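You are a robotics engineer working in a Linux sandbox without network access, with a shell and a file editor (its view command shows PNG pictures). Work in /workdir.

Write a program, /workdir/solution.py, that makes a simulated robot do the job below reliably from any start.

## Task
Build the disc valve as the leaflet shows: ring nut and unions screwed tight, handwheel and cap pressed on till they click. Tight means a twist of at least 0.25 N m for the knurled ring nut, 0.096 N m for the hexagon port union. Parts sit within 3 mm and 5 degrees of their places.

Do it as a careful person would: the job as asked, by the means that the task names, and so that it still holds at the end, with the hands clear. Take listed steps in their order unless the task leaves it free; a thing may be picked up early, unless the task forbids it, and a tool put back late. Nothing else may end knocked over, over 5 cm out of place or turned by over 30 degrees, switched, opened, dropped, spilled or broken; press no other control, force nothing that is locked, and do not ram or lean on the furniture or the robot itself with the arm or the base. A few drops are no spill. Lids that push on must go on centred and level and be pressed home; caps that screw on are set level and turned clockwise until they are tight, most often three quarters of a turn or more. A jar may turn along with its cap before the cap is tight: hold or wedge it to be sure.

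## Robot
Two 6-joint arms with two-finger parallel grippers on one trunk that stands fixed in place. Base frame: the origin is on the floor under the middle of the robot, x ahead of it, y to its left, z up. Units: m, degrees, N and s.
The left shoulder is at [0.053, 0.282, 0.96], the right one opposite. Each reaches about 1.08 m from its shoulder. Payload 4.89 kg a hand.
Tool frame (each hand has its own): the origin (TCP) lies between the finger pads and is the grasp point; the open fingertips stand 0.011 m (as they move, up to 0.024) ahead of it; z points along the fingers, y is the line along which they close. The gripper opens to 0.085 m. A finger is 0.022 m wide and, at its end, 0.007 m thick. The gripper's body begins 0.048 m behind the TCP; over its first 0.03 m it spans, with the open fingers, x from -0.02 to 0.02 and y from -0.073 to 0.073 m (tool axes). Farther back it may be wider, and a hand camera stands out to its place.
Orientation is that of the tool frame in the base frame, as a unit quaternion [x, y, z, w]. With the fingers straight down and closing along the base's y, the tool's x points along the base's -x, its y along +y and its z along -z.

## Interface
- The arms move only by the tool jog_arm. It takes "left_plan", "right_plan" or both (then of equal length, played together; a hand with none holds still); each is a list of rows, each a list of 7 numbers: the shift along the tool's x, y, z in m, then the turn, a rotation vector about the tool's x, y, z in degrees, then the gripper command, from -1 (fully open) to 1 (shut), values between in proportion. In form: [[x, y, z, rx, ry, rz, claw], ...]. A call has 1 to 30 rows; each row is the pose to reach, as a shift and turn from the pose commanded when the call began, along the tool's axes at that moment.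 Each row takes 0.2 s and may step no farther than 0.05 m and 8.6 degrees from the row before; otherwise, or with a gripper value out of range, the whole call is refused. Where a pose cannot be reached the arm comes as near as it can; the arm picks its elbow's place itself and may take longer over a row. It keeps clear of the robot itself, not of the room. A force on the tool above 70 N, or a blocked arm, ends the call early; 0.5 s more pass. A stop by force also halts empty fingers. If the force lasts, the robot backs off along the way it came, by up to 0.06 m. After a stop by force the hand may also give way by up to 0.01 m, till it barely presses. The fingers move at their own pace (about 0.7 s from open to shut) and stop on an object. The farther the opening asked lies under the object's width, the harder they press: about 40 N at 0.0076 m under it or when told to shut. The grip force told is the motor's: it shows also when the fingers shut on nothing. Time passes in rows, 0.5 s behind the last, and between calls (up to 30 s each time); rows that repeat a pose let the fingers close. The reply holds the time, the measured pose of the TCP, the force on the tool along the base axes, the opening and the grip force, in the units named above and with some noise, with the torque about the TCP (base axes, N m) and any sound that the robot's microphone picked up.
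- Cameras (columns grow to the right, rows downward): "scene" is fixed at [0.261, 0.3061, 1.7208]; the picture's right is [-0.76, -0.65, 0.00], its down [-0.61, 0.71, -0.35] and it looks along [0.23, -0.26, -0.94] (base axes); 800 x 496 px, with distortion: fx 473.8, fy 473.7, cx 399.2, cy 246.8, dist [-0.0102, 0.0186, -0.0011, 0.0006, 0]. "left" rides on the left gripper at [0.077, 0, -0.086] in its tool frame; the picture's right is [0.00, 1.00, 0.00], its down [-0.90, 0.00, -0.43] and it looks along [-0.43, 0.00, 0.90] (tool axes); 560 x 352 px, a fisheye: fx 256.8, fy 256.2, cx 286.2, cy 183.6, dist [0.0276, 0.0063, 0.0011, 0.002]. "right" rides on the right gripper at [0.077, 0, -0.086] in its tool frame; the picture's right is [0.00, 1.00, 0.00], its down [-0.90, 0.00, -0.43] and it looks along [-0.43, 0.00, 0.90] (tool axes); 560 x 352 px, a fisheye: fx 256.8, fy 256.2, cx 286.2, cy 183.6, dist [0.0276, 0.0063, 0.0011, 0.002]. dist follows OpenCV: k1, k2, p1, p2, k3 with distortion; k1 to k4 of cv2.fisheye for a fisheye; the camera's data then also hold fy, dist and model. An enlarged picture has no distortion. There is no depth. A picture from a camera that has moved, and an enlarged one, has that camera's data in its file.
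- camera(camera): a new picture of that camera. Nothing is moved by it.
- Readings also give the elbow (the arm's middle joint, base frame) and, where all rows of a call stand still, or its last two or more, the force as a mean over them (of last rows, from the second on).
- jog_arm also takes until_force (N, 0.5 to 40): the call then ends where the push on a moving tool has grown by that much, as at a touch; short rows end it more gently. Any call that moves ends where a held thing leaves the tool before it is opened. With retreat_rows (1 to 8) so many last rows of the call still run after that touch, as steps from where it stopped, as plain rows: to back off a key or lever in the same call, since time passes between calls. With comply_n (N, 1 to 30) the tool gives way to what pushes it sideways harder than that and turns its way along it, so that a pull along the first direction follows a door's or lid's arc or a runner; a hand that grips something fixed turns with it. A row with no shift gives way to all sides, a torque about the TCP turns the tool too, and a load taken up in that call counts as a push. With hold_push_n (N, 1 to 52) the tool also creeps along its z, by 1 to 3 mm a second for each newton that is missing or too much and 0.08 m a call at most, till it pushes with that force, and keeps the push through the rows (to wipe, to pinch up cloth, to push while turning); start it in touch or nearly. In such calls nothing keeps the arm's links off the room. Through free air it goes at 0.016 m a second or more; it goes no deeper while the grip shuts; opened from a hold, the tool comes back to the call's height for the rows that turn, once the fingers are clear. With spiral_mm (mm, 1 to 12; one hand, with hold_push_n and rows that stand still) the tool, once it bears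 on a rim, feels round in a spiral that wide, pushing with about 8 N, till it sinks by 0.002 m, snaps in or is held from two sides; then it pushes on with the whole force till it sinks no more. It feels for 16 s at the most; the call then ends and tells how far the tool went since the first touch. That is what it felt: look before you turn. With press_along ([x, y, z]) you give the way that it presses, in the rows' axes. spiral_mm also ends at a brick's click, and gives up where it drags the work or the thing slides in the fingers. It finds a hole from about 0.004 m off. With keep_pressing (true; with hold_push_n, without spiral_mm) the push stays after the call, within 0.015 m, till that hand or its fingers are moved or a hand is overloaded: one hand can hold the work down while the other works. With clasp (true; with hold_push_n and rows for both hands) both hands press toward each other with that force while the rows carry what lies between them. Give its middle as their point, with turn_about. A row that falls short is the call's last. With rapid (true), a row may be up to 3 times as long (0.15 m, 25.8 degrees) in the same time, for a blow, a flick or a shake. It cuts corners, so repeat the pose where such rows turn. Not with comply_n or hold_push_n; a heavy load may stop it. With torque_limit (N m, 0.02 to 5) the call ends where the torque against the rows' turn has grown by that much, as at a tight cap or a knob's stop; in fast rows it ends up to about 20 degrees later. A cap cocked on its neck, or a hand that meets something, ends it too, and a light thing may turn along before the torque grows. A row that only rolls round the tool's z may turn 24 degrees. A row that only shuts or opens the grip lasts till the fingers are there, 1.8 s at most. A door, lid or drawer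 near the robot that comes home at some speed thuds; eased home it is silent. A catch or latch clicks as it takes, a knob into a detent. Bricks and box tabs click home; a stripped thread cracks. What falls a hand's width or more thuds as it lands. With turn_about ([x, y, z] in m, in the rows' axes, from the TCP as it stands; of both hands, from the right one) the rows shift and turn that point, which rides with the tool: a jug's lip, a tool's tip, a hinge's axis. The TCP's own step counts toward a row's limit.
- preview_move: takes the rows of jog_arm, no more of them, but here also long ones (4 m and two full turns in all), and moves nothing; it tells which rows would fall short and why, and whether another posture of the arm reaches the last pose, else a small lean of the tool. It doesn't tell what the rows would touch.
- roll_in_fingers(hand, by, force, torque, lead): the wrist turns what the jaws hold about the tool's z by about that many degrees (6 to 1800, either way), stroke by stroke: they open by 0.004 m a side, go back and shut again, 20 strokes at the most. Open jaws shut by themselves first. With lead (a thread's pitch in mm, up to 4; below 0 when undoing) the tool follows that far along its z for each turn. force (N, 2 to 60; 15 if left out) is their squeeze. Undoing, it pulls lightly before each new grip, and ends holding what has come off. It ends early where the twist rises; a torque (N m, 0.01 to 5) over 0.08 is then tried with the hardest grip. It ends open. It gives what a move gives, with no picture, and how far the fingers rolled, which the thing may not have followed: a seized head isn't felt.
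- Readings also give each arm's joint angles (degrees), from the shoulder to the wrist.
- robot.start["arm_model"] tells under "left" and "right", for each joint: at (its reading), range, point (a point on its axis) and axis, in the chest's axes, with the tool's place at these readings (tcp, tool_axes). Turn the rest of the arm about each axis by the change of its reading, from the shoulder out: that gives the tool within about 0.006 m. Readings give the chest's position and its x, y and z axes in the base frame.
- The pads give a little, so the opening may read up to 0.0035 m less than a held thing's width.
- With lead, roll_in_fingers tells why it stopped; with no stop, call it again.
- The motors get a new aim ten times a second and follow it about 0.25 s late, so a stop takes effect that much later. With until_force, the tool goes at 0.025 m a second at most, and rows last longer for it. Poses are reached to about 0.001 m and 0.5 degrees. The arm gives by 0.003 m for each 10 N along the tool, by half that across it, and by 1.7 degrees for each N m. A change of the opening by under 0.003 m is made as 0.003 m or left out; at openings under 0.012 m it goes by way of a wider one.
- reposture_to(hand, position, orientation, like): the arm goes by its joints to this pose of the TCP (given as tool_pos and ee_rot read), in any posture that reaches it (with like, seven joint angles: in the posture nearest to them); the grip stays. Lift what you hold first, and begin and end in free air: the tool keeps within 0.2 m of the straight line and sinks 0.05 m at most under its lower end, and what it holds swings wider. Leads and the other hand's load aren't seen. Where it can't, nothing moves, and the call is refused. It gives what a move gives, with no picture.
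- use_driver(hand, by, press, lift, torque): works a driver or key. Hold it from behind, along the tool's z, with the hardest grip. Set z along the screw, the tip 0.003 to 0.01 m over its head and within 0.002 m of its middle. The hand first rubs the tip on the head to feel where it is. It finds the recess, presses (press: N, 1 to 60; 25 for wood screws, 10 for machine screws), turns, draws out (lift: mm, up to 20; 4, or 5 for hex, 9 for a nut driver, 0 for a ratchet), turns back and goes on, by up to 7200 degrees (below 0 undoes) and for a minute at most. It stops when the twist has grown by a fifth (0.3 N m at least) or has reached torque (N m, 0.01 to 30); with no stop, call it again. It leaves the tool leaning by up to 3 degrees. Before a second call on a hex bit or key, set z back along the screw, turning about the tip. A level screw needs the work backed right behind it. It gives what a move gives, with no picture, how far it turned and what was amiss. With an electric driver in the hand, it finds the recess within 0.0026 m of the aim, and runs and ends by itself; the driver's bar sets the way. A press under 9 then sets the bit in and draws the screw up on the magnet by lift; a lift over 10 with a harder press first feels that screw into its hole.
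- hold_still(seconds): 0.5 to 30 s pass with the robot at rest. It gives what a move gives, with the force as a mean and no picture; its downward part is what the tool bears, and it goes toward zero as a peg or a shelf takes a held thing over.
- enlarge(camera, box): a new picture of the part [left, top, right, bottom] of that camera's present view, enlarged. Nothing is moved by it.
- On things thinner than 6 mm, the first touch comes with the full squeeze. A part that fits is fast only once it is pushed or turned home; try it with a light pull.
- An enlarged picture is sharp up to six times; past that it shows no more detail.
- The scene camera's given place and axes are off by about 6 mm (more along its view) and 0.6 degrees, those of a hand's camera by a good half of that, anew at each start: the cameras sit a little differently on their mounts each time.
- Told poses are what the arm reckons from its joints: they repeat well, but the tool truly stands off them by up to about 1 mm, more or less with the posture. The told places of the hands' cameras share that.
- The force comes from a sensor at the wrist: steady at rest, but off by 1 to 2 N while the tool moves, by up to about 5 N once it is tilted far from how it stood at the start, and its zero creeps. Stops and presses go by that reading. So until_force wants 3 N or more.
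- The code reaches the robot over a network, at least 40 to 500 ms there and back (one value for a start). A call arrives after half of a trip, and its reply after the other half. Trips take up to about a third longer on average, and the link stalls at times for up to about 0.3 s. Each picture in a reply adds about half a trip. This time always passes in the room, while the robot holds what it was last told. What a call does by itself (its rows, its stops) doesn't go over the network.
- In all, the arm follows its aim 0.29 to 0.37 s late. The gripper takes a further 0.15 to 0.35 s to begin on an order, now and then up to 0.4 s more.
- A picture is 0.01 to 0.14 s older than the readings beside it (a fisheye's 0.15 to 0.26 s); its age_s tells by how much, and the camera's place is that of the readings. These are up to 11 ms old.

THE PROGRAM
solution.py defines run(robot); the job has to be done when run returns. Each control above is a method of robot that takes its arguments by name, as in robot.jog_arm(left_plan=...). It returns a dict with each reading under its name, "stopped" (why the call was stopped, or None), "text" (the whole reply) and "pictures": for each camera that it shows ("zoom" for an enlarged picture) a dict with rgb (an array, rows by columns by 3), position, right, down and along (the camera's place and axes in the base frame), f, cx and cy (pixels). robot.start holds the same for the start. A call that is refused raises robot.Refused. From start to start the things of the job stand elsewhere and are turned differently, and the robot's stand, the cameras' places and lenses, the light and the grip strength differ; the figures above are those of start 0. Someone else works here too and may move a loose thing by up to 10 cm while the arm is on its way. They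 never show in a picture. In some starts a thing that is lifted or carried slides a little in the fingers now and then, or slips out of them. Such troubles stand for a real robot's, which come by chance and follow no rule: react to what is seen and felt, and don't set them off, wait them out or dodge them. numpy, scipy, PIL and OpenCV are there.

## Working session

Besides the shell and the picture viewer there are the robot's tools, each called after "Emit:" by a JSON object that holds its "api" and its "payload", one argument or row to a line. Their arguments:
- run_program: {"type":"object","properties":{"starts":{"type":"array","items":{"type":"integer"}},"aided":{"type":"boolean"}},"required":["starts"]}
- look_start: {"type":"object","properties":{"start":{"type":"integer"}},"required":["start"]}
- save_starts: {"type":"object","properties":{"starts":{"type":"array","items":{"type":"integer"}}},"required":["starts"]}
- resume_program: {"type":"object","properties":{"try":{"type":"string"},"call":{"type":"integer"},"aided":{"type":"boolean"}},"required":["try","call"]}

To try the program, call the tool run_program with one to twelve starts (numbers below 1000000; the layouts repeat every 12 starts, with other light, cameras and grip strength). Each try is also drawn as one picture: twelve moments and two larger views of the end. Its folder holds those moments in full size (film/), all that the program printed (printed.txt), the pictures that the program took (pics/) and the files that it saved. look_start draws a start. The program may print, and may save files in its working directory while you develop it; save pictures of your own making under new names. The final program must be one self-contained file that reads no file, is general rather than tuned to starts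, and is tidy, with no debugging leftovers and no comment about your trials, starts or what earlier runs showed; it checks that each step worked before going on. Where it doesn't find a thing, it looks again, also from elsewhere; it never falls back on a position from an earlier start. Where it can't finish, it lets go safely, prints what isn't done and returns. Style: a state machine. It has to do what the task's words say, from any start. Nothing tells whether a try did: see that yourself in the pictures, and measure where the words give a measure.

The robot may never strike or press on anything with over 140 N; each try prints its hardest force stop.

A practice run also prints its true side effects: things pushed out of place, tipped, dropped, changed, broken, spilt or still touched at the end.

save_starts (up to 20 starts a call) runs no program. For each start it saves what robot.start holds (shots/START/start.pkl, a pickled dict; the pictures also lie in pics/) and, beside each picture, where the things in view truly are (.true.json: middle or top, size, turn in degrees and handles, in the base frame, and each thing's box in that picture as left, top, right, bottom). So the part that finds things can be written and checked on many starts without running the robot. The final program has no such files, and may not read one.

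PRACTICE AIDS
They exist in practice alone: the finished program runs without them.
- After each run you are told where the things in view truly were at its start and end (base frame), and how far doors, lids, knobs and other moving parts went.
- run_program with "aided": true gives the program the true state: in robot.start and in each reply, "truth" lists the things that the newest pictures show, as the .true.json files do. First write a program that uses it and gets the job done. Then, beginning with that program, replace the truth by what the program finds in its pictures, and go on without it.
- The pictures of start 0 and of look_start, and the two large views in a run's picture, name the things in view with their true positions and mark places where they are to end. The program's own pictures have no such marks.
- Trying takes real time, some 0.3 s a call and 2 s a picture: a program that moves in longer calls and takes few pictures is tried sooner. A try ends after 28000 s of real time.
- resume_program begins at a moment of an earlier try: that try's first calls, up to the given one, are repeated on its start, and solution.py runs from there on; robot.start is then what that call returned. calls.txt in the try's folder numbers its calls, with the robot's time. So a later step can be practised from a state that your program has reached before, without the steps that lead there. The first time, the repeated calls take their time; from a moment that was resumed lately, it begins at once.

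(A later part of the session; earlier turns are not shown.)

View /workdir/dev/a.png

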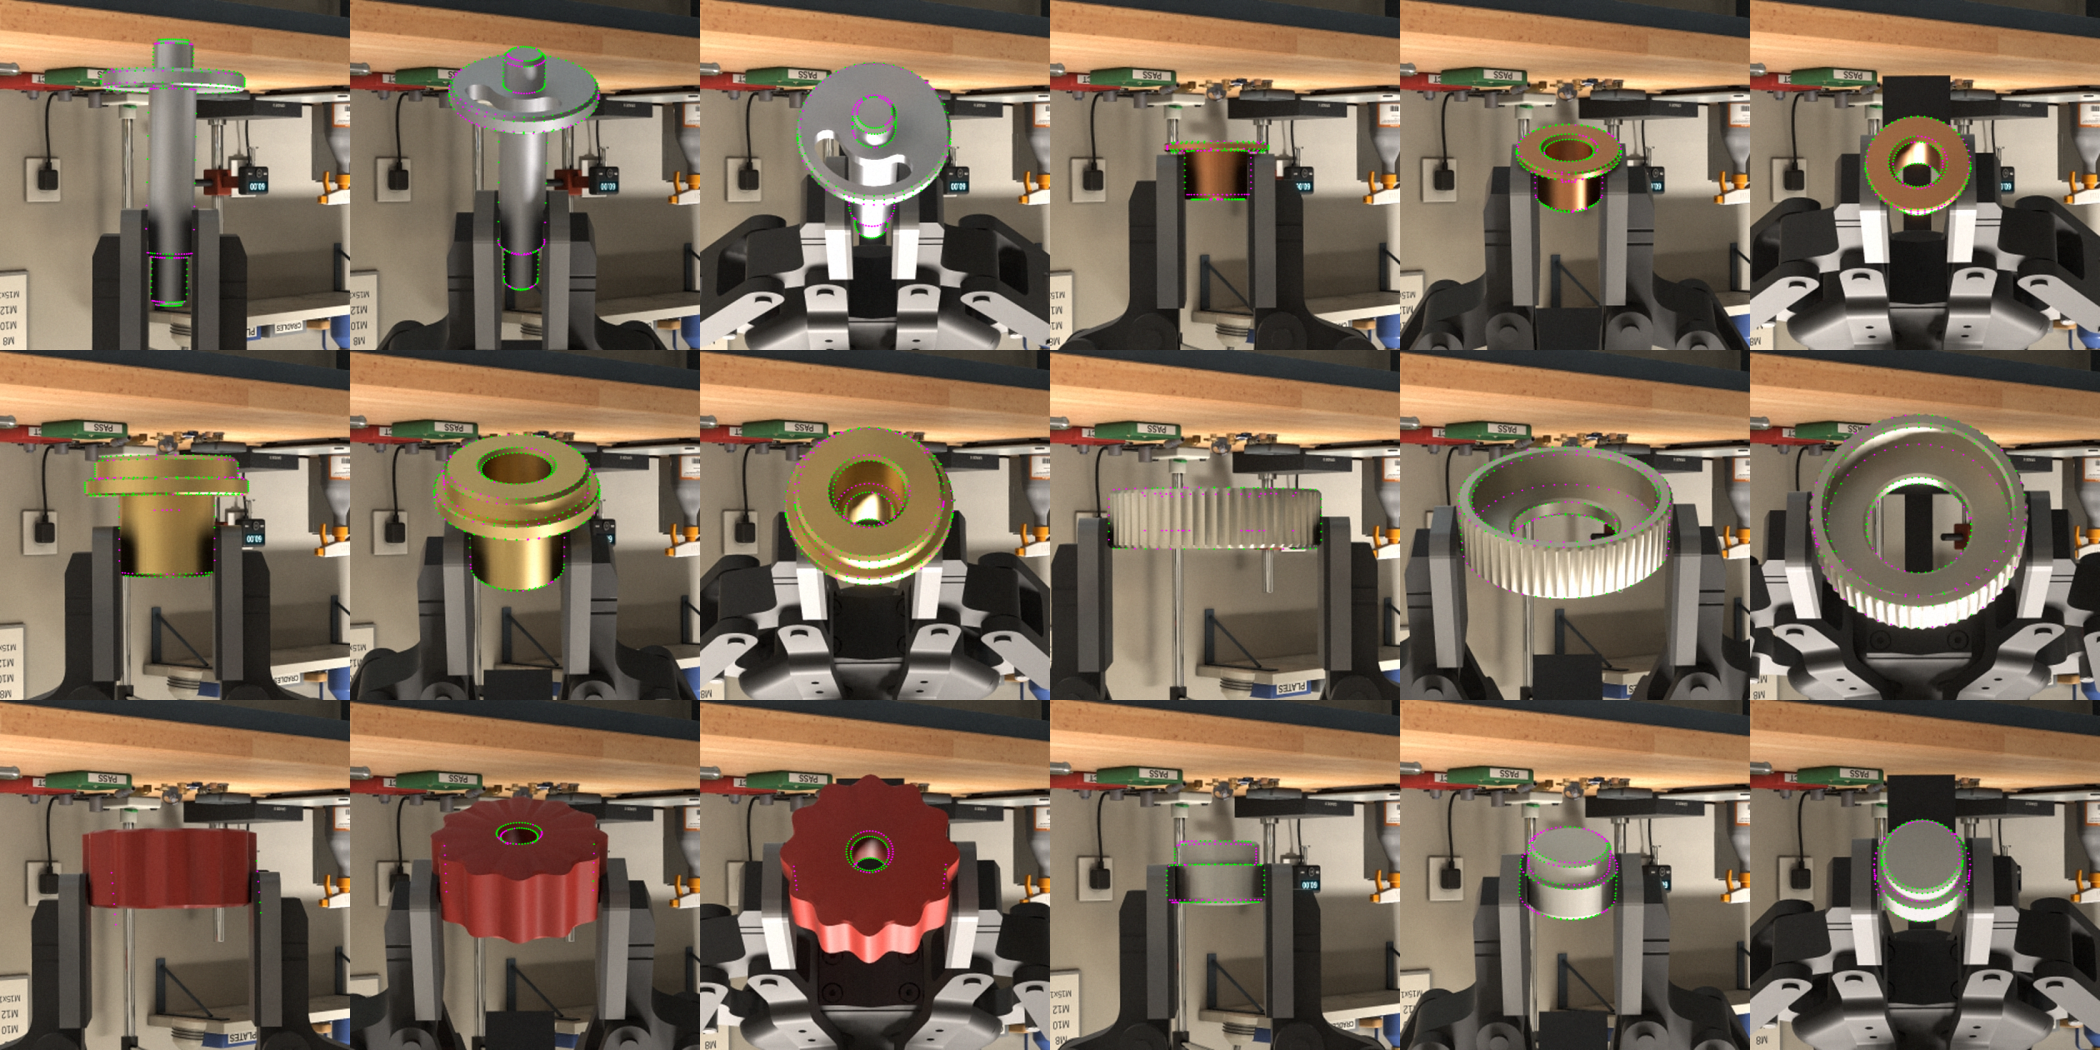

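```bash
cd /workdir && ls -la . src dev runs | head -120
```

```text
.:
total 52
drwxr-xr-x  8 agent agent  4096 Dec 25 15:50 .
drwxr-xr-x 22 root  root   4096 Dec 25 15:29 ..
drwxr-xr-x  2 agent agent  4096 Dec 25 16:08 dev
drwxr-xr-x  2 agent agent  4096 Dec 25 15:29 pics
drwxr-xr-x  9 agent agent  4096 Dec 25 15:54 runs
drwxr-xr-x 24 agent agent  4096 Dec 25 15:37 shots
-rw-r--r--  1 agent agent 14469 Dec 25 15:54 solution.py
drwxr-xr-x  2 agent agent  4096 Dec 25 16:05 src
drwxr-xr-x  3 agent agent  4096 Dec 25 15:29 start0

dev:
total 13460
drwxr-xr-x 2 agent agent    4096 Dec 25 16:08 .
drwxr-xr-x 8 agent agent    4096 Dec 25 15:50 ..
-rw-r--r-- 1 agent agent 3598819 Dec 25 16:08 a.png
-rw-r--r-- 1 agent agent 1940142 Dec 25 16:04 b.png
-rw-r--r-- 1 agent agent 1457902 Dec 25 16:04 c.png
-rw-r--r-- 1 agent agent     860 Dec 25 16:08 dims1.pkl
-rw-r--r-- 1 agent agent    1143 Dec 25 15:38 e1.py
-rw-r--r-- 1 agent agent    2033 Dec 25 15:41 e2.py
-rw-r--r-- 1 agent agent    3330 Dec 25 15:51 e3.py
-rw-r--r-- 1 agent agent     283 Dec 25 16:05 g1.py
-rw-r--r-- 1 agent agent     742 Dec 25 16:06 g2.py
-rw-r--r-- 1 agent agent     732 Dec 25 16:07 g3.py
-rw-r--r-- 1 agent agent     709 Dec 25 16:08 g4.py
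-rw-r--r-- 1 agent agent    1400 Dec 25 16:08 g5.py
-rw-r--r-- 1 agent agent    7160 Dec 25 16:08 geo.py
-rw-r--r-- 1 agent agent    2905 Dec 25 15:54 h0.py
-rw-r--r-- 1 agent agent    2940 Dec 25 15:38 lib0.py
-rw-r--r-- 1 agent agent 2214386 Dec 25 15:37 m0.png
-rw-r--r-- 1 agent agent 2240078 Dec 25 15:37 m1.png
-rw-r--r-- 1 agent agent 2237161 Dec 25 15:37 m2.png
-rw-r--r-- 1 agent agent     739 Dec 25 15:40 mont.py
-rw-r--r-- 1 agent agent     278 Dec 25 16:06 mount0.pkl
-rw-r--r-- 1 agent agent     312 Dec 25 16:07 mount1.pkl
-rw-r--r-- 1 agent agent    1029 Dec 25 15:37 summ.py
-rw-r--r-- 1 agent agent     540 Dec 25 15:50 t1.py
-rw-r--r-- 1 agent agent     985 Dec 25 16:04 t2.py

runs:
total 36
drwxr-xr-x 9 agent agent 4096 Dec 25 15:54 .
drwxr-xr-x 8 agent agent 4096 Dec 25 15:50 ..
drwxr-xr-x 4 agent agent 4096 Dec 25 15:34 002_start0
drwxr-xr-x 4 agent agent 4096 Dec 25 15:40 004_start0
drwxr-xr-x 4 agent agent 4096 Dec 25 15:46 005_start0
drwxr-xr-x 3 agent agent 4096 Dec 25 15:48 006_start1
drwxr-xr-x 4 agent agent 4096 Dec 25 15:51 007_start0
drwxr-xr-x 4 agent agent 4096 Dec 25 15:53 008_start0
drwxr-xr-x 4 agent agent 4096 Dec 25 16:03 009_start0

src:
total 28
drwxr-xr-x 2 agent agent 4096 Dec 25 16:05 .
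drwxr-xr-x 8 agent agent 4096 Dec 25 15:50 ..
-rw-r--r-- 1 agent agent 3588 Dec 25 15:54 a_base.py
-rw-r--r-- 1 agent agent 4646 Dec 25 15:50 b_kin.py
-rw-r--r-- 1 agent agent 3599 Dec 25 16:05 c_shapes.py
-rw-r--r-- 1 agent agent 3964 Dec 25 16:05 d_vision.py
```

```bash
cd /workdir && cat src/a_base.py src/b_kin.py
```

```text
"""Builds the disc valve of the leaflet with one hand and its camera."""
import math

import cv2
import numpy as np
from scipy import ndimage
from scipy.spatial.transform import Rotation

MM = 0.001
UP = np.array([0.0, 0.0, 1.0])


class Trouble(Exception):
    """A step did not go as planned; the state machine decides what follows."""


# ---------------------------------------------------------------- geometry

def unit(v):
    v = np.asarray(v, float)
    return v / np.maximum(np.linalg.norm(v, axis=-1, keepdims=True), 1e-12)


def norm(v):
    return float(np.linalg.norm(v))


def angle(a, b):
    """Degrees between two directions."""
    return math.degrees(math.acos(np.clip(unit(a) @ unit(b), -1, 1)))


def heading(v):
    return math.degrees(math.atan2(v[1], v[0]))


def level(degrees):
    """The horizontal unit vector with this heading."""
    return np.array([math.cos(math.radians(degrees)), math.sin(math.radians(degrees)), 0.0])


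def wrap(degrees, period=360.0):
    return (degrees + period / 2) % period - period / 2


def turn(axis, degrees):
    return Rotation.from_rotvec(unit(axis) * degrees, degrees=True).as_matrix()


def turn_onto(a, b):
    """The shortest rotation that takes direction a to direction b."""
    axis = np.cross(a, b)
    if norm(axis) < 1e-9:
        axis = np.cross(a, [1.0, 0.3, 0.1])
    return turn(axis, angle(a, b))


def tool_axes(yaw, lean=0.0):
    """Fingers down and camera facing the heading yaw; a positive lean raises the fingers that way."""
    return turn(UP, yaw) @ turn([0, 1, 0], -lean) @ np.diag([-1.0, 1.0, -1.0])


class Pose:
    """A rigid frame: axes R (columns) and origin p."""

    def __init__(self, R=None, p=None):
        self.R = np.eye(3) if R is None else np.array(R, float)
        self.p = np.zeros(3) if p is None else np.array(p, float)

    def __matmul__(self, other):
        if isinstance(other, Pose):
            return Pose(self.R @ other.R, self.R @ other.p + self.p)
        return np.asarray(other, float) @ self.R.T + self.p

    @property
    def inv(self):
        return Pose(self.R.T, -self.R.T @ self.p)

    @property
    def z(self):
        return self.R[:, 2]

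    def shifted(self, by):
        return Pose(self.R, self.p + by)

    def turned(self, R, about):
        return Pose(R @ self.R, about + R @ (self.p - about))

    def nudged(self, step):
        """Shifted by step[:3] and turned about its origin by the rotation vector step[3:] (radians)."""
        return Pose(Rotation.from_rotvec(step[3:]).as_matrix() @ self.R, self.p + step[:3])

    def gap(self, other):
        """Distance and angle (degrees) to another pose."""
        return norm(other.p - self.p), math.degrees(Rotation.from_matrix(self.R.T @ other.R).magnitude())

    def line_to(self, other, step, step_degrees, laps=0):
        """Poses on the straight way to another pose, that one included, with extra laps about z."""
        local = self.R.T @ other.R
        swing = turn_onto(UP, local[:, 2])
        roll = heading((swing.T @ local)[:, 0]) + 360 * laps
        swing = Rotation.from_matrix(swing).as_rotvec(degrees=True)
        count = max(1, math.ceil(norm(other.p - self.p) / step),
                    math.ceil(math.hypot(norm(swing), roll) / step_degrees))
        shares = np.arange(1, count + 1) / count
        turns = (Rotation.from_rotvec(np.outer(shares, swing), degrees=True)
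                 * Rotation.from_rotvec(np.outer(shares, UP * roll), degrees=True)).as_matrix()
        return [Pose(self.R @ R, self.p + s * (other.p - self.p)) for s, R in zip(shares, turns)]


# ---------------------------------------------------------------- the robot's shape

def signed_angle(a, b, axis):
    """Degrees from a to b about the axis; a and b are square to it."""
    return np.degrees(np.arctan2(np.sum(np.cross(a, b) * axis, -1), np.sum(a * b, -1)))


class Linkage:
    """Closed-form inverse kinematics of one arm, in the posture that it has at the start."""

    def __init__(self, start, side):
        model = start["arm_model"][side]
        used = [k for k, axis in enumerate(model["axis"]) if norm(axis) > 0.5]
        chest = Pose(np.array(start["chest axes"]).T, start["chest position"])
        self.used = used
        self.home = np.array(model["at"])[used]
        self.limits = np.array(model["range"])[used]
        self.axes = unit(np.array(model["axis"])[used] @ chest.R.T)
        self.points = chest @ np.array(model["point"])[used]
        tool = chest @ Pose(np.array(model["tool_axes"]).T, model["tcp"])
        a, p = self.axes, self.points
        wrist = p[5] + a[5] * ((p[4] - p[5]) @ a[5])
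        self.tool_length = (tool.p - wrist) @ tool.z
        self.roll_sign = np.sign(a[5] @ tool.z)
        self.roll_home = signed_angle(a[4], tool.R[:, 0], a[5])
        self.wrist_link = (wrist - p[4]) @ a[4]
        self.wrist_sign = np.sign(a[4] @ np.cross(a[1], tool.z))
        self.bend_home = signed_angle(a[1], tool.z, a[4])
        self.offsets = (p[[1, 2, 4]] - p[0]) @ a[1]
        flat = lambda v: v - a[1] * (v @ a[1])
        self.upper, self.fore = flat(p[2] - p[1]), flat(p[3] - p[2])

    def solve(self, poses):
        """Joint angles, margin to the limits (degrees; below 0: out of reach) and link spheres."""
        a, base = self.axes, self.points[0]
        tcp, R = np.array([q.p for q in poses]), np.array([q.R for q in poses])
        z = R[:, :, 2]
        wrist = tcp - self.tool_length * z
        radial = np.hypot(*(wrist - base)[:, :2].T)
        bearing = (np.arctan2(*(wrist - base)[:, 1::-1].T)
                   - np.arcsin(np.clip(self.offsets[2] / radial, -1, 1)))
        ahead = np.stack([np.cos(bearing), np.sin(bearing), 0 * bearing], 1)
        side = np.cross(UP, ahead)
        fifth = self.wrist_sign * unit(np.cross(side, z))
        knuckle = wrist - self.wrist_link * fifth
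        x, height = np.sum((knuckle - base) * ahead, 1), (knuckle - base)[:, 2]
        span, l1, l2 = np.hypot(x, height), norm(self.upper), norm(self.fore)
        spread = np.arccos(np.clip((span ** 2 + l1 ** 2 - l2 ** 2) / (2 * span * l1), -1, 1))
        fold = np.arccos(np.clip((span ** 2 - l1 ** 2 - l2 ** 2) / (2 * l1 * l2), -1, 1))
        pitch = np.arctan2(x, height) - spread
        along = lambda t: np.sin(t)[:, None] * ahead + np.cos(t)[:, None] * UP
        upper, fore = l1 * along(pitch), l2 * along(pitch + fold)
        flip = np.sign(a[3] @ a[1])
        change = np.stack([
            signed_angle(a[1], side, a[0]),
            signed_angle(UP, upper, side) - signed_angle(UP, self.upper, a[1]),
            np.degrees(fold) - signed_angle(self.upper, self.fore, a[1]),
            flip * (signed_angle(fore, fifth, side) - signed_angle(self.fore, a[4], a[1])),
            signed_angle(side, z, fifth) - self.bend_home,
            signed_angle(fifth, R[:, :, 0], self.roll_sign * z) - self.roll_home], 1)
        middle = self.limits.mean(1)
        joints = middle + wrap(self.home + change - middle)
        margin = np.minimum(joints - self.limits[:, 0], self.limits[:, 1] - joints).min(1)
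        straight = np.degrees(np.arcsin(np.clip(np.linalg.norm(np.cross(side, z), axis=1), 0, 1)))
        margin = np.minimum.reduce([margin, straight - 12, np.degrees(fold) - 15,
                                    500 * (radial - abs(self.offsets[2]) - 0.05)])
        shoulder = base + self.offsets[0] * side
        elbow = base + self.offsets[1] * side + upper
        outward = -np.sign(self.offsets[2]) * side
        links = [(shoulder, shoulder + upper, 0.062, 8), (shoulder + upper, elbow, 0.068, 3),
                 (elbow, elbow + fore, 0.048, 10), (elbow + fore + 0.02 * outward, knuckle, 0.05, 4),
                 (knuckle - 0.02 * np.sign(self.wrist_link) * fifth, wrist, 0.05, 4),
                 (wrist - 0.02 * z, wrist + 0.07 * z, 0.046, 4)]
        centres = np.stack([p + s * (q - p) for p, q, _, n in links for s in np.linspace(0, 1, n)], 1)
        radii = np.concatenate([[r] * n for _, _, r, n in links])
        return joints, margin, centres, radii


def tip_reach(opening):
    """How far the fingertips stand ahead of the TCP at this opening."""
    return math.sqrt(0.0575 ** 2 - (opening / 2 - 0.0055) ** 2) - 0.033
```

```bash
cd /workdir && cat src/c_shapes.py src/d_vision.py
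```

```text
# ---------------------------------------------------------------- shapes

def box_depth(points, low, high):
    """Signed distance to an upright box: below 0 inside."""
    q = np.maximum(np.asarray(low) - points, points - np.asarray(high))
    return np.linalg.norm(np.maximum(q, 0), axis=-1) + np.minimum(q.max(-1), 0)


def outline(corners, spacing, closed=True):
    """Points and tangents spread along a polyline."""
    corners = np.asarray(corners, float)
    if closed:
        corners = np.vstack([corners, corners[:1]])
    legs = np.diff(corners, axis=0)
    ends = np.concatenate([[0], np.cumsum(np.linalg.norm(legs, axis=1))])
    count = max(2, round(ends[-1] / spacing))
    at = (np.arange(count) + 0.5) * ends[-1] / count
    leg = np.searchsorted(ends, at) - 1
    tangents = unit(legs[leg])
    return corners[leg] + tangents * (at - ends[leg])[:, None], tangents


def circle(radius, z, spacing, x=0.0):
    t = np.linspace(0, 2 * np.pi, max(12, round(2 * np.pi * radius / spacing)), endpoint=False)
    return (np.stack([x + radius * np.cos(t), radius * np.sin(t), z + 0 * t], 1),
            np.stack([-np.sin(t), np.cos(t), 0 * t], 1))


def join(curves):
    return tuple(np.concatenate(column) for column in zip(*curves))


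class Turned:
    """A solid of revolution about z, from its section: (radius, height) corners in mm."""

    CELL, MARGIN = 0.2 * MM, 15 * MM

    def __init__(self, section, spacing=1.6, unseen=()):
        self.section = np.array(section, float) * MM
        self.spacing = spacing * MM
        self.radius, self.height = self.section.max(0)
        self.middle = np.array([0, 0, self.height / 2])
        self.size = math.hypot(self.radius, self.height / 2)
        self.rims = [k for k, (r, _) in enumerate(self.section) if r > 0 and k not in unseen]
        self.creases = join([circle(*self.section[k], self.spacing) for k in self.rims])
        pairs = zip(self.section, np.roll(self.section, -1, 0))
        self.walls = [(a[0], outline([[0, 0, a[1]], [0, 0, b[1]]], self.spacing, False)[0][:, 2])
                      for a, b in pairs if a[0] == b[0] > 0 and b[1] - a[1] > 2 * MM]
        mask = np.zeros(self.cells(self.section.max(0) + self.MARGIN).astype(int)[::-1], np.uint8)
        cv2.fillPoly(mask, [np.round(self.cells(self.section) * 16).astype(np.int32)], 1, shift=4)
        self.field = (ndimage.distance_transform_edt(1 - mask) - ndimage.distance_transform_edt(mask)
                      + 0.5 + 0.5 * mask) * self.CELL

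    def cells(self, radius_height):
        return (radius_height + [0, self.MARGIN]) / self.CELL

    def distance(self, points):
        """Signed distance of points in the shape's frame; far away it is a lower bound."""
        column = np.hypot(points[..., 0], points[..., 1]) / self.CELL + 0.5
        row = (points[..., 2] + self.MARGIN) / self.CELL + 0.5
        return self.field[np.clip(row, 0, self.field.shape[0] - 1).astype(int),
                          np.minimum(column, self.field.shape[1] - 1).astype(int)]

    def edges(self, eye):
        """Points and tangents of the creases, and of the walls' outlines as seen from the eye."""
        curves = [self.creases]
        for radius, heights in self.walls:
            if radius < math.hypot(eye[0], eye[1]):
                spread = math.degrees(math.acos(radius / math.hypot(eye[0], eye[1])))
                for sign in (-1, 1):
                    foot = radius * level(heading(eye) + sign * spread)
                    curves.append((foot + np.outer(heights, UP), np.tile(UP, (len(heights), 1))))
        return join(curves)


# ---------------------------------------------------------------- pictures and edge fitting

class View:
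    """An undistorted picture together with the camera's pose."""

    def __init__(self, picture, camera):
        self.rgb = np.asarray(picture["rgb"])
        self.f, self.centre = picture["f"], np.array([picture["cx"], picture["cy"]])
        self.camera = camera
        self.blockers = []
        tone = cv2.GaussianBlur(np.log(self.rgb.astype(np.float32) + 24), (0, 0), 1.0)
        self.slopes = [cv2.Sobel(tone, cv2.CV_32F, *d, ksize=3, scale=1 / 8) for d in ((1, 0), (0, 1))]
        self.grain = float(np.median(np.linalg.norm(self.slopes[0][::3, ::3], axis=2)))

    def project(self, points):
        local = self.camera.inv @ points
        return self.f * local[..., :2] / np.maximum(local[..., 2:], 1e-3) + self.centre

    def rays(self, pixels):
        flat = (np.asarray(pixels, float) - self.centre) / self.f
        return unit(np.concatenate([flat, np.ones_like(flat[..., :1])], -1)) @ self.camera.R.T

    def at_height(self, pixels, z):
        rays = self.rays(pixels)
        return self.camera.p + rays * ((z - self.camera.p[2]) / np.minimum(rays[..., 2:], -1e-3))

    def holds(self, pixels, border=2):
        return np.all((pixels > border) & (pixels < np.array(self.rgb.shape[1::-1]) - 1 - border), -1)

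    def pixel_size(self, point):
        return (self.camera.inv @ point)[2] / self.f

    def visible_edges(self, shape, pose, thin=1):
        """The shape's edge points that this view shows (shape's frame), their pixels and normals."""
        eye = pose.inv @ self.camera.p
        points, tangents = (a[::thin] for a in shape.edges(eye))
        steps = np.geomspace(0.5 * MM, 2 * shape.size, 22)
        sight = points[:, None] + unit(eye - points)[:, None] * steps[:, None]
        seen = shape.distance(sight).min(1) > -0.1 * MM
        points, tangents, sight = points[seen], tangents[seen], sight[seen]
        pixels = self.project(pose @ points)
        along = self.project(pose @ (points + 1e-4 * tangents)) - pixels
        seen = self.holds(pixels) & (np.linalg.norm(along, axis=1) > 0.3e-4 / self.pixel_size(pose.p))
        for other, place in self.blockers:
            seen &= other.distance((place.inv @ pose) @ sight).min(1) > -0.1 * MM
        return points[seen], pixels[seen], unit(along[seen, ::-1] * [1, -1])

    def edges_across(self, pixels, normals, reach):
        """Offsets and weights (0 to 1) of the picture's edges along each normal."""
        offsets = np.arange(-reach - 1, reach + 2, dtype=np.float32)
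        grid = (pixels[:, None] + normals[:, None] * offsets[:, None]).astype(np.float32)
        gx, gy = (cv2.remap(s, grid, None, cv2.INTER_LINEAR) for s in self.slopes)
        nx, ny = normals.T[:, :, None, None]
        across = np.linalg.norm(gx * nx + gy * ny, axis=2)
        aside = np.linalg.norm(gy * nx - gx * ny, axis=2)
        before, here, after = across[:, :-2], across[:, 1:-1], across[:, 2:]
        peak = (here > before) & (here >= after)
        shift = 0.5 * (before - after) / np.minimum(before - 2 * here + after, -1e-9)
        strength = here ** 2 / (here ** 2 + (5 * self.grain + 0.006) ** 2)
        weight = peak * strength * np.exp(-(aside[:, 1:-1] / (0.35 * here + self.grain)) ** 2)
        return offsets[1:-1] + shift * peak, weight

    def match(self, shape, pose, blur, thin=1):
        """Edge points, their normals, the pixels they should move to, and how sure that is."""
        points, pixels, normals = self.visible_edges(shape, pose, thin)
        if not len(points):
            return points, normals, pixels, np.zeros(0)
        offsets, weight = self.edges_across(pixels, normals, math.ceil(2.5 * blur))
        weight = weight * np.exp(-0.5 * (offsets / blur) ** 2)
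        pull = (weight ** 2 * offsets).sum(1) / ((weight ** 2).sum(1) + 1e-12)
        return points, normals, pixels + normals * pull[:, None], weight.max(1)
```

```bash
cd /workdir && cat dev/h0.py dev/geo.py dev/mont.py
```

```text
import pickle, time
np.set_printoptions(precision=4,suppress=True,linewidth=200)
CAM=np.array([0.077,0,-0.0865]); _a=math.atan2(0.4302,0.9027)
MOUNT=Pose(np.array([[0,1,0],[-math.cos(_a),0,-math.sin(_a)],[-math.sin(_a),0,math.cos(_a)]]).T,CAM)
SHOTS=[]
class H:
    def __init__(s,robot,side):
        s.robot=robot;s.side=side;s.claw=-1.0;s.sync(robot.start);s.aim=s.pose;s.K=Linkage(robot.start,side) if 'arm_model' in robot.start else None
    def sync(s,r):
        s.r=r;s.pose=Pose(Rotation.from_quat(r[s.side+'_ee_rot']).as_matrix(),r[s.side+'_tool_pos'])
    def go(s,goal,step=0.045,ang=8,hold=0,base=None,**kw):
        b=base or s.aim
        for laps in (0,1,-1):
            path=b.line_to(goal,step,ang,laps); j,m,_,_=s.K.solve([b]+path)
            if abs(np.diff(j,axis=0)).max()<90: break
        if m.min()<0: print('margin',m.min(),goal.p)
        path+=[path[-1]]*hold
        while path:
            part,path=path[:30],path[30:]
            rows=[[*map(float,(b.inv@q).p),*map(float,Rotation.from_matrix((b.inv@q).R).as_rotvec(degrees=True)),float(s.claw)] for q in part]
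            r=s.robot.jog_arm(**{s.side+'_plan':rows},**kw); s.sync(r); b=s.aim=part[-1]
            if r['stopped'] or kw.get('hold_push_n'): s.aim=s.pose; break
            if s.aim.gap(s.pose)[0]>0.004 or s.aim.gap(s.pose)[1]>2: print('SHORT',s.aim.gap(s.pose),r['text']); s.aim=s.pose; break
        return r
    def grip(s,w):
        s.claw=float(np.clip(1-2*w/0.085,-1,1))
        r=s.robot.jog_arm(**{s.side+'_plan':[[0,0,0,0,0,0,s.claw]]}); s.sync(r); return r
    def zoom(s,P,rad,tag=None):
        st=s.robot.start['pictures'].get(s.side) or dict(f=256.8,fy=256.2,cx=286.2,cy=183.6,dist=[0.0276,0.0063,0.0011,0.002])
        x,y,z=(s.pose@MOUNT).inv@np.array(P); r=math.hypot(x,y); th=math.atan2(r,z); k=st['dist']
        td=th*(1+k[0]*th**2+k[1]*th**4+k[2]*th**6+k[3]*th**8)
        u,v=st['f']*x*td/r+st['cx'],st['fy']*y*td/r+st['cy']; h=rad/math.sqrt(x*x+y*y+z*z)*257
        box=[int(round(np.clip(b,0,m))) for b,m in zip((u-h,v-h,u+h,v+h),(560,352,560,352))]
        r=s.robot.enlarge(camera=s.side,box=box)
        SHOTS.append(dict(tag=tag,box=box,side=s.side,tool=(s.pose.R,s.pose.p),aim=(s.aim.R,s.aim.p),opening=s.r[s.side+'_opening'],P=np.array(P),**r['pictures']['zoom']))
        return r
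    def brief(s):
        r,side=s.r,s.side
        return f"t={r['clock']} p={r[side+'_tool_pos']} F={r[side+'_contact_force']} T={r[side+'_wrist_torque']} w={r[side+'_opening']} g={r[side+'_gripper_force']} stop={r['stopped']}"
def dump():
    pickle.dump(SHOTS,open('shots.pkl','wb'))
def truth(r):
    T={}
    for t in r['truth']: T.setdefault(t['name'],[]).append(t)
    return T
def viewpose(c,yaw,lean,dist,off=0):
    R=tool_axes(yaw,lean); cam=Pose(R)@MOUNT
    d=cam.R@np.array([0,-math.sin(math.radians(off)),math.cos(math.radians(off))])
    return Pose(R,np.array(c)-d*dist-cam.p)
exec(''.join(open(f).read() for f in ['src/a_base.py','src/b_kin.py','src/c_shapes.py','src/d_vision.py','dev/h0.py']))
import sys; sys.path.insert(0,'dev'); from mont import mont
from scipy.optimize import least_squares
def told(s): return Pose(np.stack([s['right'],s['down'],s['along']],1),s['position'])
def orth(P): return Pose(Rotation.from_matrix(P.R).as_matrix(),P.p)
def draw(view,shape,pose,scale=1):
    im=np.ascontiguousarray(view.rgb[...,::-1]); im=cv2.resize(im,None,fx=scale,fy=scale,interpolation=cv2.INTER_CUBIC)
    pts,n,goal,w=view.match(shape,pose,1.2); px=view.project(pose@pts)
    for p,k in zip(px,w):
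        cv2.circle(im,tuple(np.round(((p+.5)*scale-.5)*16).astype(int)),14,(0,255,0) if k>0.3 else (255,0,255),-1,cv2.LINE_AA,4)
    return im
def rrect(a,b,r,z):
    pts=[]
    for k,(sx,sy) in enumerate(((1,1),(-1,1),(-1,-1),(1,-1))):
        for t in np.linspace(0,90,5): pts.append(np.array([sx*(a-r),sy*(b-r),z])+r*level(90*k+t))
    return pts
class BodyG:
    """params in mm"""
    names=['a','b','h','ch','ro','ri','ri2','top','ro2','zo2','zi2','px','pr','pr2','pz2','zl','zf']
    def __init__(s,v):
        s.v=v; a,b,h,ch,ro,ri,ri2,top,ro2,zo2,zi2,px,pr,pr2,pz2,zl,zf=np.array(v)*MM
        s.size=0.04
        def ln(p,q,n):
            t=np.linspace(0,1,n)[:,None]; p=np.array(p);q=np.array(q); return p+t*(q-p),np.tile(unit(q-p),(n,1))
        def cir(r,z,n,x=0):
            t=np.linspace(0,2*np.pi,n,endpoint=False); return np.stack([x+r*np.cos(t),r*np.sin(t),z+0*t],1),np.stack([-np.sin(t),np.cos(t),0*t],1)
        c=[]
        for sg in (-1,1):
            for (aa,bb,z) in ((a-ch,b-ch,h),(a,b,h-ch),(a,b,ch)):
                c+=[ln([-.06,sg*bb,z],[.06,sg*bb,z],40),ln([sg*aa,-.02,z],[sg*aa,.02,z],14)]
            c+=[cir(pr,h,24,sg*px),cir(pr2,pz2,24,sg*px)]
        c+=[cir(ro,top,60),cir(ri,top,60),cir(ro2,zo2,60),cir(ri2,zi2,60),cir(ri2,zl,40),cir(ri2,zf,40)]
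        s.c=join(c); s.g=(a,b,h,ro2,ri2,top,px,pr2,zf)
    def edges(s,eye): return s.c
    def distance(s,p):
        a,b,h,ro,ri,top,px,pr,zf=s.g
        r=np.hypot(p[...,0],p[...,1]); z=p[...,2]
        d=np.minimum(box_depth(p,[-a,-b,0],[a,b,h])+0.3*MM,np.maximum(r-ro,np.maximum(z-top,-z))+0.3*MM)
        d=np.maximum(d,-np.maximum(r-ri,zf-z))
        return np.maximum(d,-np.maximum(np.hypot(abs(p[...,0])-px,p[...,1])-pr,0.012-z))
def bundle(make,v0,groups,mount,blurs,free_mount=False,free_v=True,cam_slack=0.0002,prior=1.0,verbose=True,lens=None):
    """groups: list of [pose,[shots]]"""
    v=np.array(v0,float); views=[[View(s,orth(told(s))@mount) for s in g[1]] for g in groups]
    nv=sum(len(x) for x in views); slack=np.zeros((nv,3))
    for blur in blurs:
        sh=make(v); data=[]; k=0
        for g,vs in zip(groups,views):
            for s,vw in zip(g[1],vs):
                vw.camera=(orth(told(s))@mount).shifted(slack[k]); k+=1
                if 'blockers' in s: vw.blockers=s['blockers']
                eye=g[0].inv@vw.camera.p
                allp=sh.edges(eye)[0]; pts,n,goal,w=vw.match(sh,g[0],blur)
                idx=[np.argmin(((allp-p)**2).sum(1)) for p in pts]
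                data.append((idx,n,goal,w,eye,len(allp)))
        G=len(groups)
        def unpack(x): return v+x[:len(v)]*free_v,[g[0].nudged(x[len(v)+6*i:len(v)+6*i+6]*[MM,MM,MM,.01,.01,.01]) for i,g in enumerate(groups)],mount.nudged(x[len(v)+6*G:len(v)+6*G+6]*[MM,MM,MM,.01,.01,.01]*free_mount),slack+x[len(v)+6*G+6:].reshape(-1,3)*MM
        def res(x):
            vv,ps,m,sl=unpack(x); sh=make(vv); out=[]; k=0
            for g,vs,P in zip(groups,views,ps):
                for s,vw in zip(g[1],vs):
                    idx,n,goal,w,eye,N=data[k]; vw.camera=(orth(told(s))@m).shifted(sl[k]); k+=1
                    allp=sh.edges(eye)[0]; assert len(allp)==N
                    out.append(w*((vw.project(P@allp[idx])-goal)*n).sum(1)/blur*0.5)
            return np.concatenate(out+[x*0.02,(vv-v0)*prior*free_v,sl.ravel()/cam_slack])
        x=np.zeros(len(v)+6*G+6+3*nv); r0=res(x)
        J=np.stack([(res(x+1e-3*e)-r0)/1e-3 for e in np.eye(len(x))],1)
        x=np.linalg.lstsq(J,-r0,rcond=None)[0]
        v,ps,mount,slack=unpack(x)
        for g,P in zip(groups,ps): g[0]=P
    k=0
    for g,vs in zip(groups,views):
        for s,vw in zip(g[1],vs): vw.camera=(orth(told(s))@mount).shifted(slack[k]); k+=1
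    if verbose: print('score',[round(float(d[3].mean()),2) for d in data],'slack mm',(slack*1000).round(2).tolist())
    return v,mount,views
class LatheG:
    cache={}
    def __init__(s,sec,unseen=()):
        s.sec=np.array(sec,float)*MM; s.size=math.hypot(*s.sec.max(0)); s.unseen=unseen; s._T=None
    def edges(s,eye):
        c=[]; t=np.linspace(0,2*np.pi,48,endpoint=False)
        for k,(r,z) in enumerate(s.sec):
            if r>0 and k not in s.unseen: c.append((np.stack([r*np.cos(t),r*np.sin(t),z+0*t],1),np.stack([-np.sin(t),np.cos(t),0*t],1)))
        for a,b in zip(s.sec,np.roll(s.sec,-1,0)):
            if a[0]==b[0]>0 and b[1]>a[1]:
                sp=math.degrees(math.acos(min(1,a[0]/math.hypot(*eye[:2]))))
                for sg in (-1,1):
                    c.append((a[0]*level(heading(eye)+sg*sp)+np.outer(np.linspace(a[1],b[1],8)[1:-1],UP),np.tile(UP,(6,1))))
        return join(c)
    def distance(s,p):
        if s._T is None: s._T=Turned(s.sec/MM)
        return s._T.distance(p)
DEF={
'seat':(dict(R=17.8,H=10,c=.7,r=5,ci=.7),lambda R,H,c,r,ci:[(r+ci,0),(R-c,0),(R,c),(R,H-c),(R-c,H),(r+ci,H),(r,H-ci),(r,ci)],[0.604,0.021,0.756]),
'spindle':(dict(rp=4.6,cp=.9,z1=8,R=17.8,c=.6,z2=12,rs=6,z3=54,cs=.7,rt=4.6,H=66,ct=.9),lambda rp,cp,z1,R,c,z2,rs,z3,cs,rt,H,ct:[(0,0),(rp-cp,0),(rp,cp),(rp,z1),(R-c,z1),(R,z1+c),(R,z2-c),(R-c,z2),(rs,z2),(rs,z3-cs),(rs-cs,z3),(rt,z3),(rt,H-ct),(rt-ct,H),(0,H)],[0.566,-0.141,0.748]),
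'bearing':(dict(R=13,c=.4,z1=2,rs=8.5,cs=.7,H=14,r=6.3,ci=.7),lambda R,c,z1,rs,cs,H,r,ci:[(r+ci,0),(R-c,0),(R,c),(R,z1-c),(R-c,z1),(rs,z1),(rs,H-cs),(rs-cs,H),(r+ci,H),(r,H-ci),(r,ci)],[0.423,0.047,0.756]),
'bonnet':(dict(r0=17.8,c0=.8,z1=5,R=20.5,c=.6,z2=9,rs=12,cs=.8,H=29,r=6.3,ci=.5,rb=8.8,cb=.8,zb=13),lambda r0,c0,z1,R,c,z2,rs,cs,H,r,ci,rb,cb,zb:[(rb+cb,0),(r0-c0,0),(r0,c0),(r0,z1),(R-c,z1),(R,z1+c),(R,z2-c),(R-c,z2),(rs,z2),(rs,H-cs),(rs-cs,H),(r+ci,H),(r,H-ci),(r,zb),(rb,zb),(rb,cb)],[0.614,-0.093,0.756]),
'nut':(dict(R=26.8,H=14,r=13.6,ci=.6,zl=11,rb=23.1,cb=.8),lambda R,H,r,ci,zl,rb,cb:[(rb+cb,0),(R,0),(R,H),(r+ci,H),(r,H-ci),(r,zl),(rb,zl),(rb,cb)],[0.363,0.124,0.74]),
'wheel':(dict(H=18.5,rr=10.3,cr=.8,zr=12,r=4.6,cb=.8),lambda H,rr,cr,zr,r,cb:[(r+cb,0),(18.5,0),(18.5,H),(rr+cr,H),(rr,H-cr),(rr,zr),(r,zr),(r,cb)],[0.484,-0.091,0.756]),
'cap':(dict(r0=10,c0=.8,z1=6,R=12,c=1,H=15,c1=.3),lambda r0,c0,z1,R,c,H,c1:[(0,0),(r0-c0,0),(r0,c0),(r0,z1),(R-c1,z1),(R,z1+c1),(R,H-c),(R-c,H),(0,H)],[0.474,0.213,0.74]),
}
def xysearch(shape,pose,views,axes,rng,step,blur=3):
    best=(-1,pose)
    import itertools
    for d in itertools.product(*[np.arange(-r,r+1e-9,step) for r in rng]):
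        P=pose.shifted(np.array(d)@axes*MM); sc=np.mean(np.concatenate([v.match(shape,P,blur,3)[3] for v in views]))
        if sc>best[0]: best=(sc,P)
    return best[1]
import sys, cv2, numpy as np
def mont(files,out,cols=3,size=None):
    ims=[cv2.imread(f) if isinstance(f,str) else f for f in files]
    if size: ims=[cv2.resize(i,(size,int(size*i.shape[0]/i.shape[1])),interpolation=cv2.INTER_AREA) for i in ims]
    h=max(i.shape[0] for i in ims); w=max(i.shape[1] for i in ims)
    rows=-(-len(ims)//cols); M=np.zeros((rows*h,cols*w,3),np.uint8)
    for k,i in enumerate(ims):
        M[k//cols*h:k//cols*h+i.shape[0],k%cols*w:k%cols*w+i.shape[1]]=i
        if isinstance(files[k],str): cv2.putText(M,files[k].split('/')[-1][:-4],(k%cols*w+4,k//cols*h+16),0,0.5,(0,255,255),1)
    cv2.imwrite(out,M)
if __name__=='__main__':
    mont(sys.argv[4:],sys.argv[1],int(sys.argv[2]),int(sys.argv[3]) or None)
```

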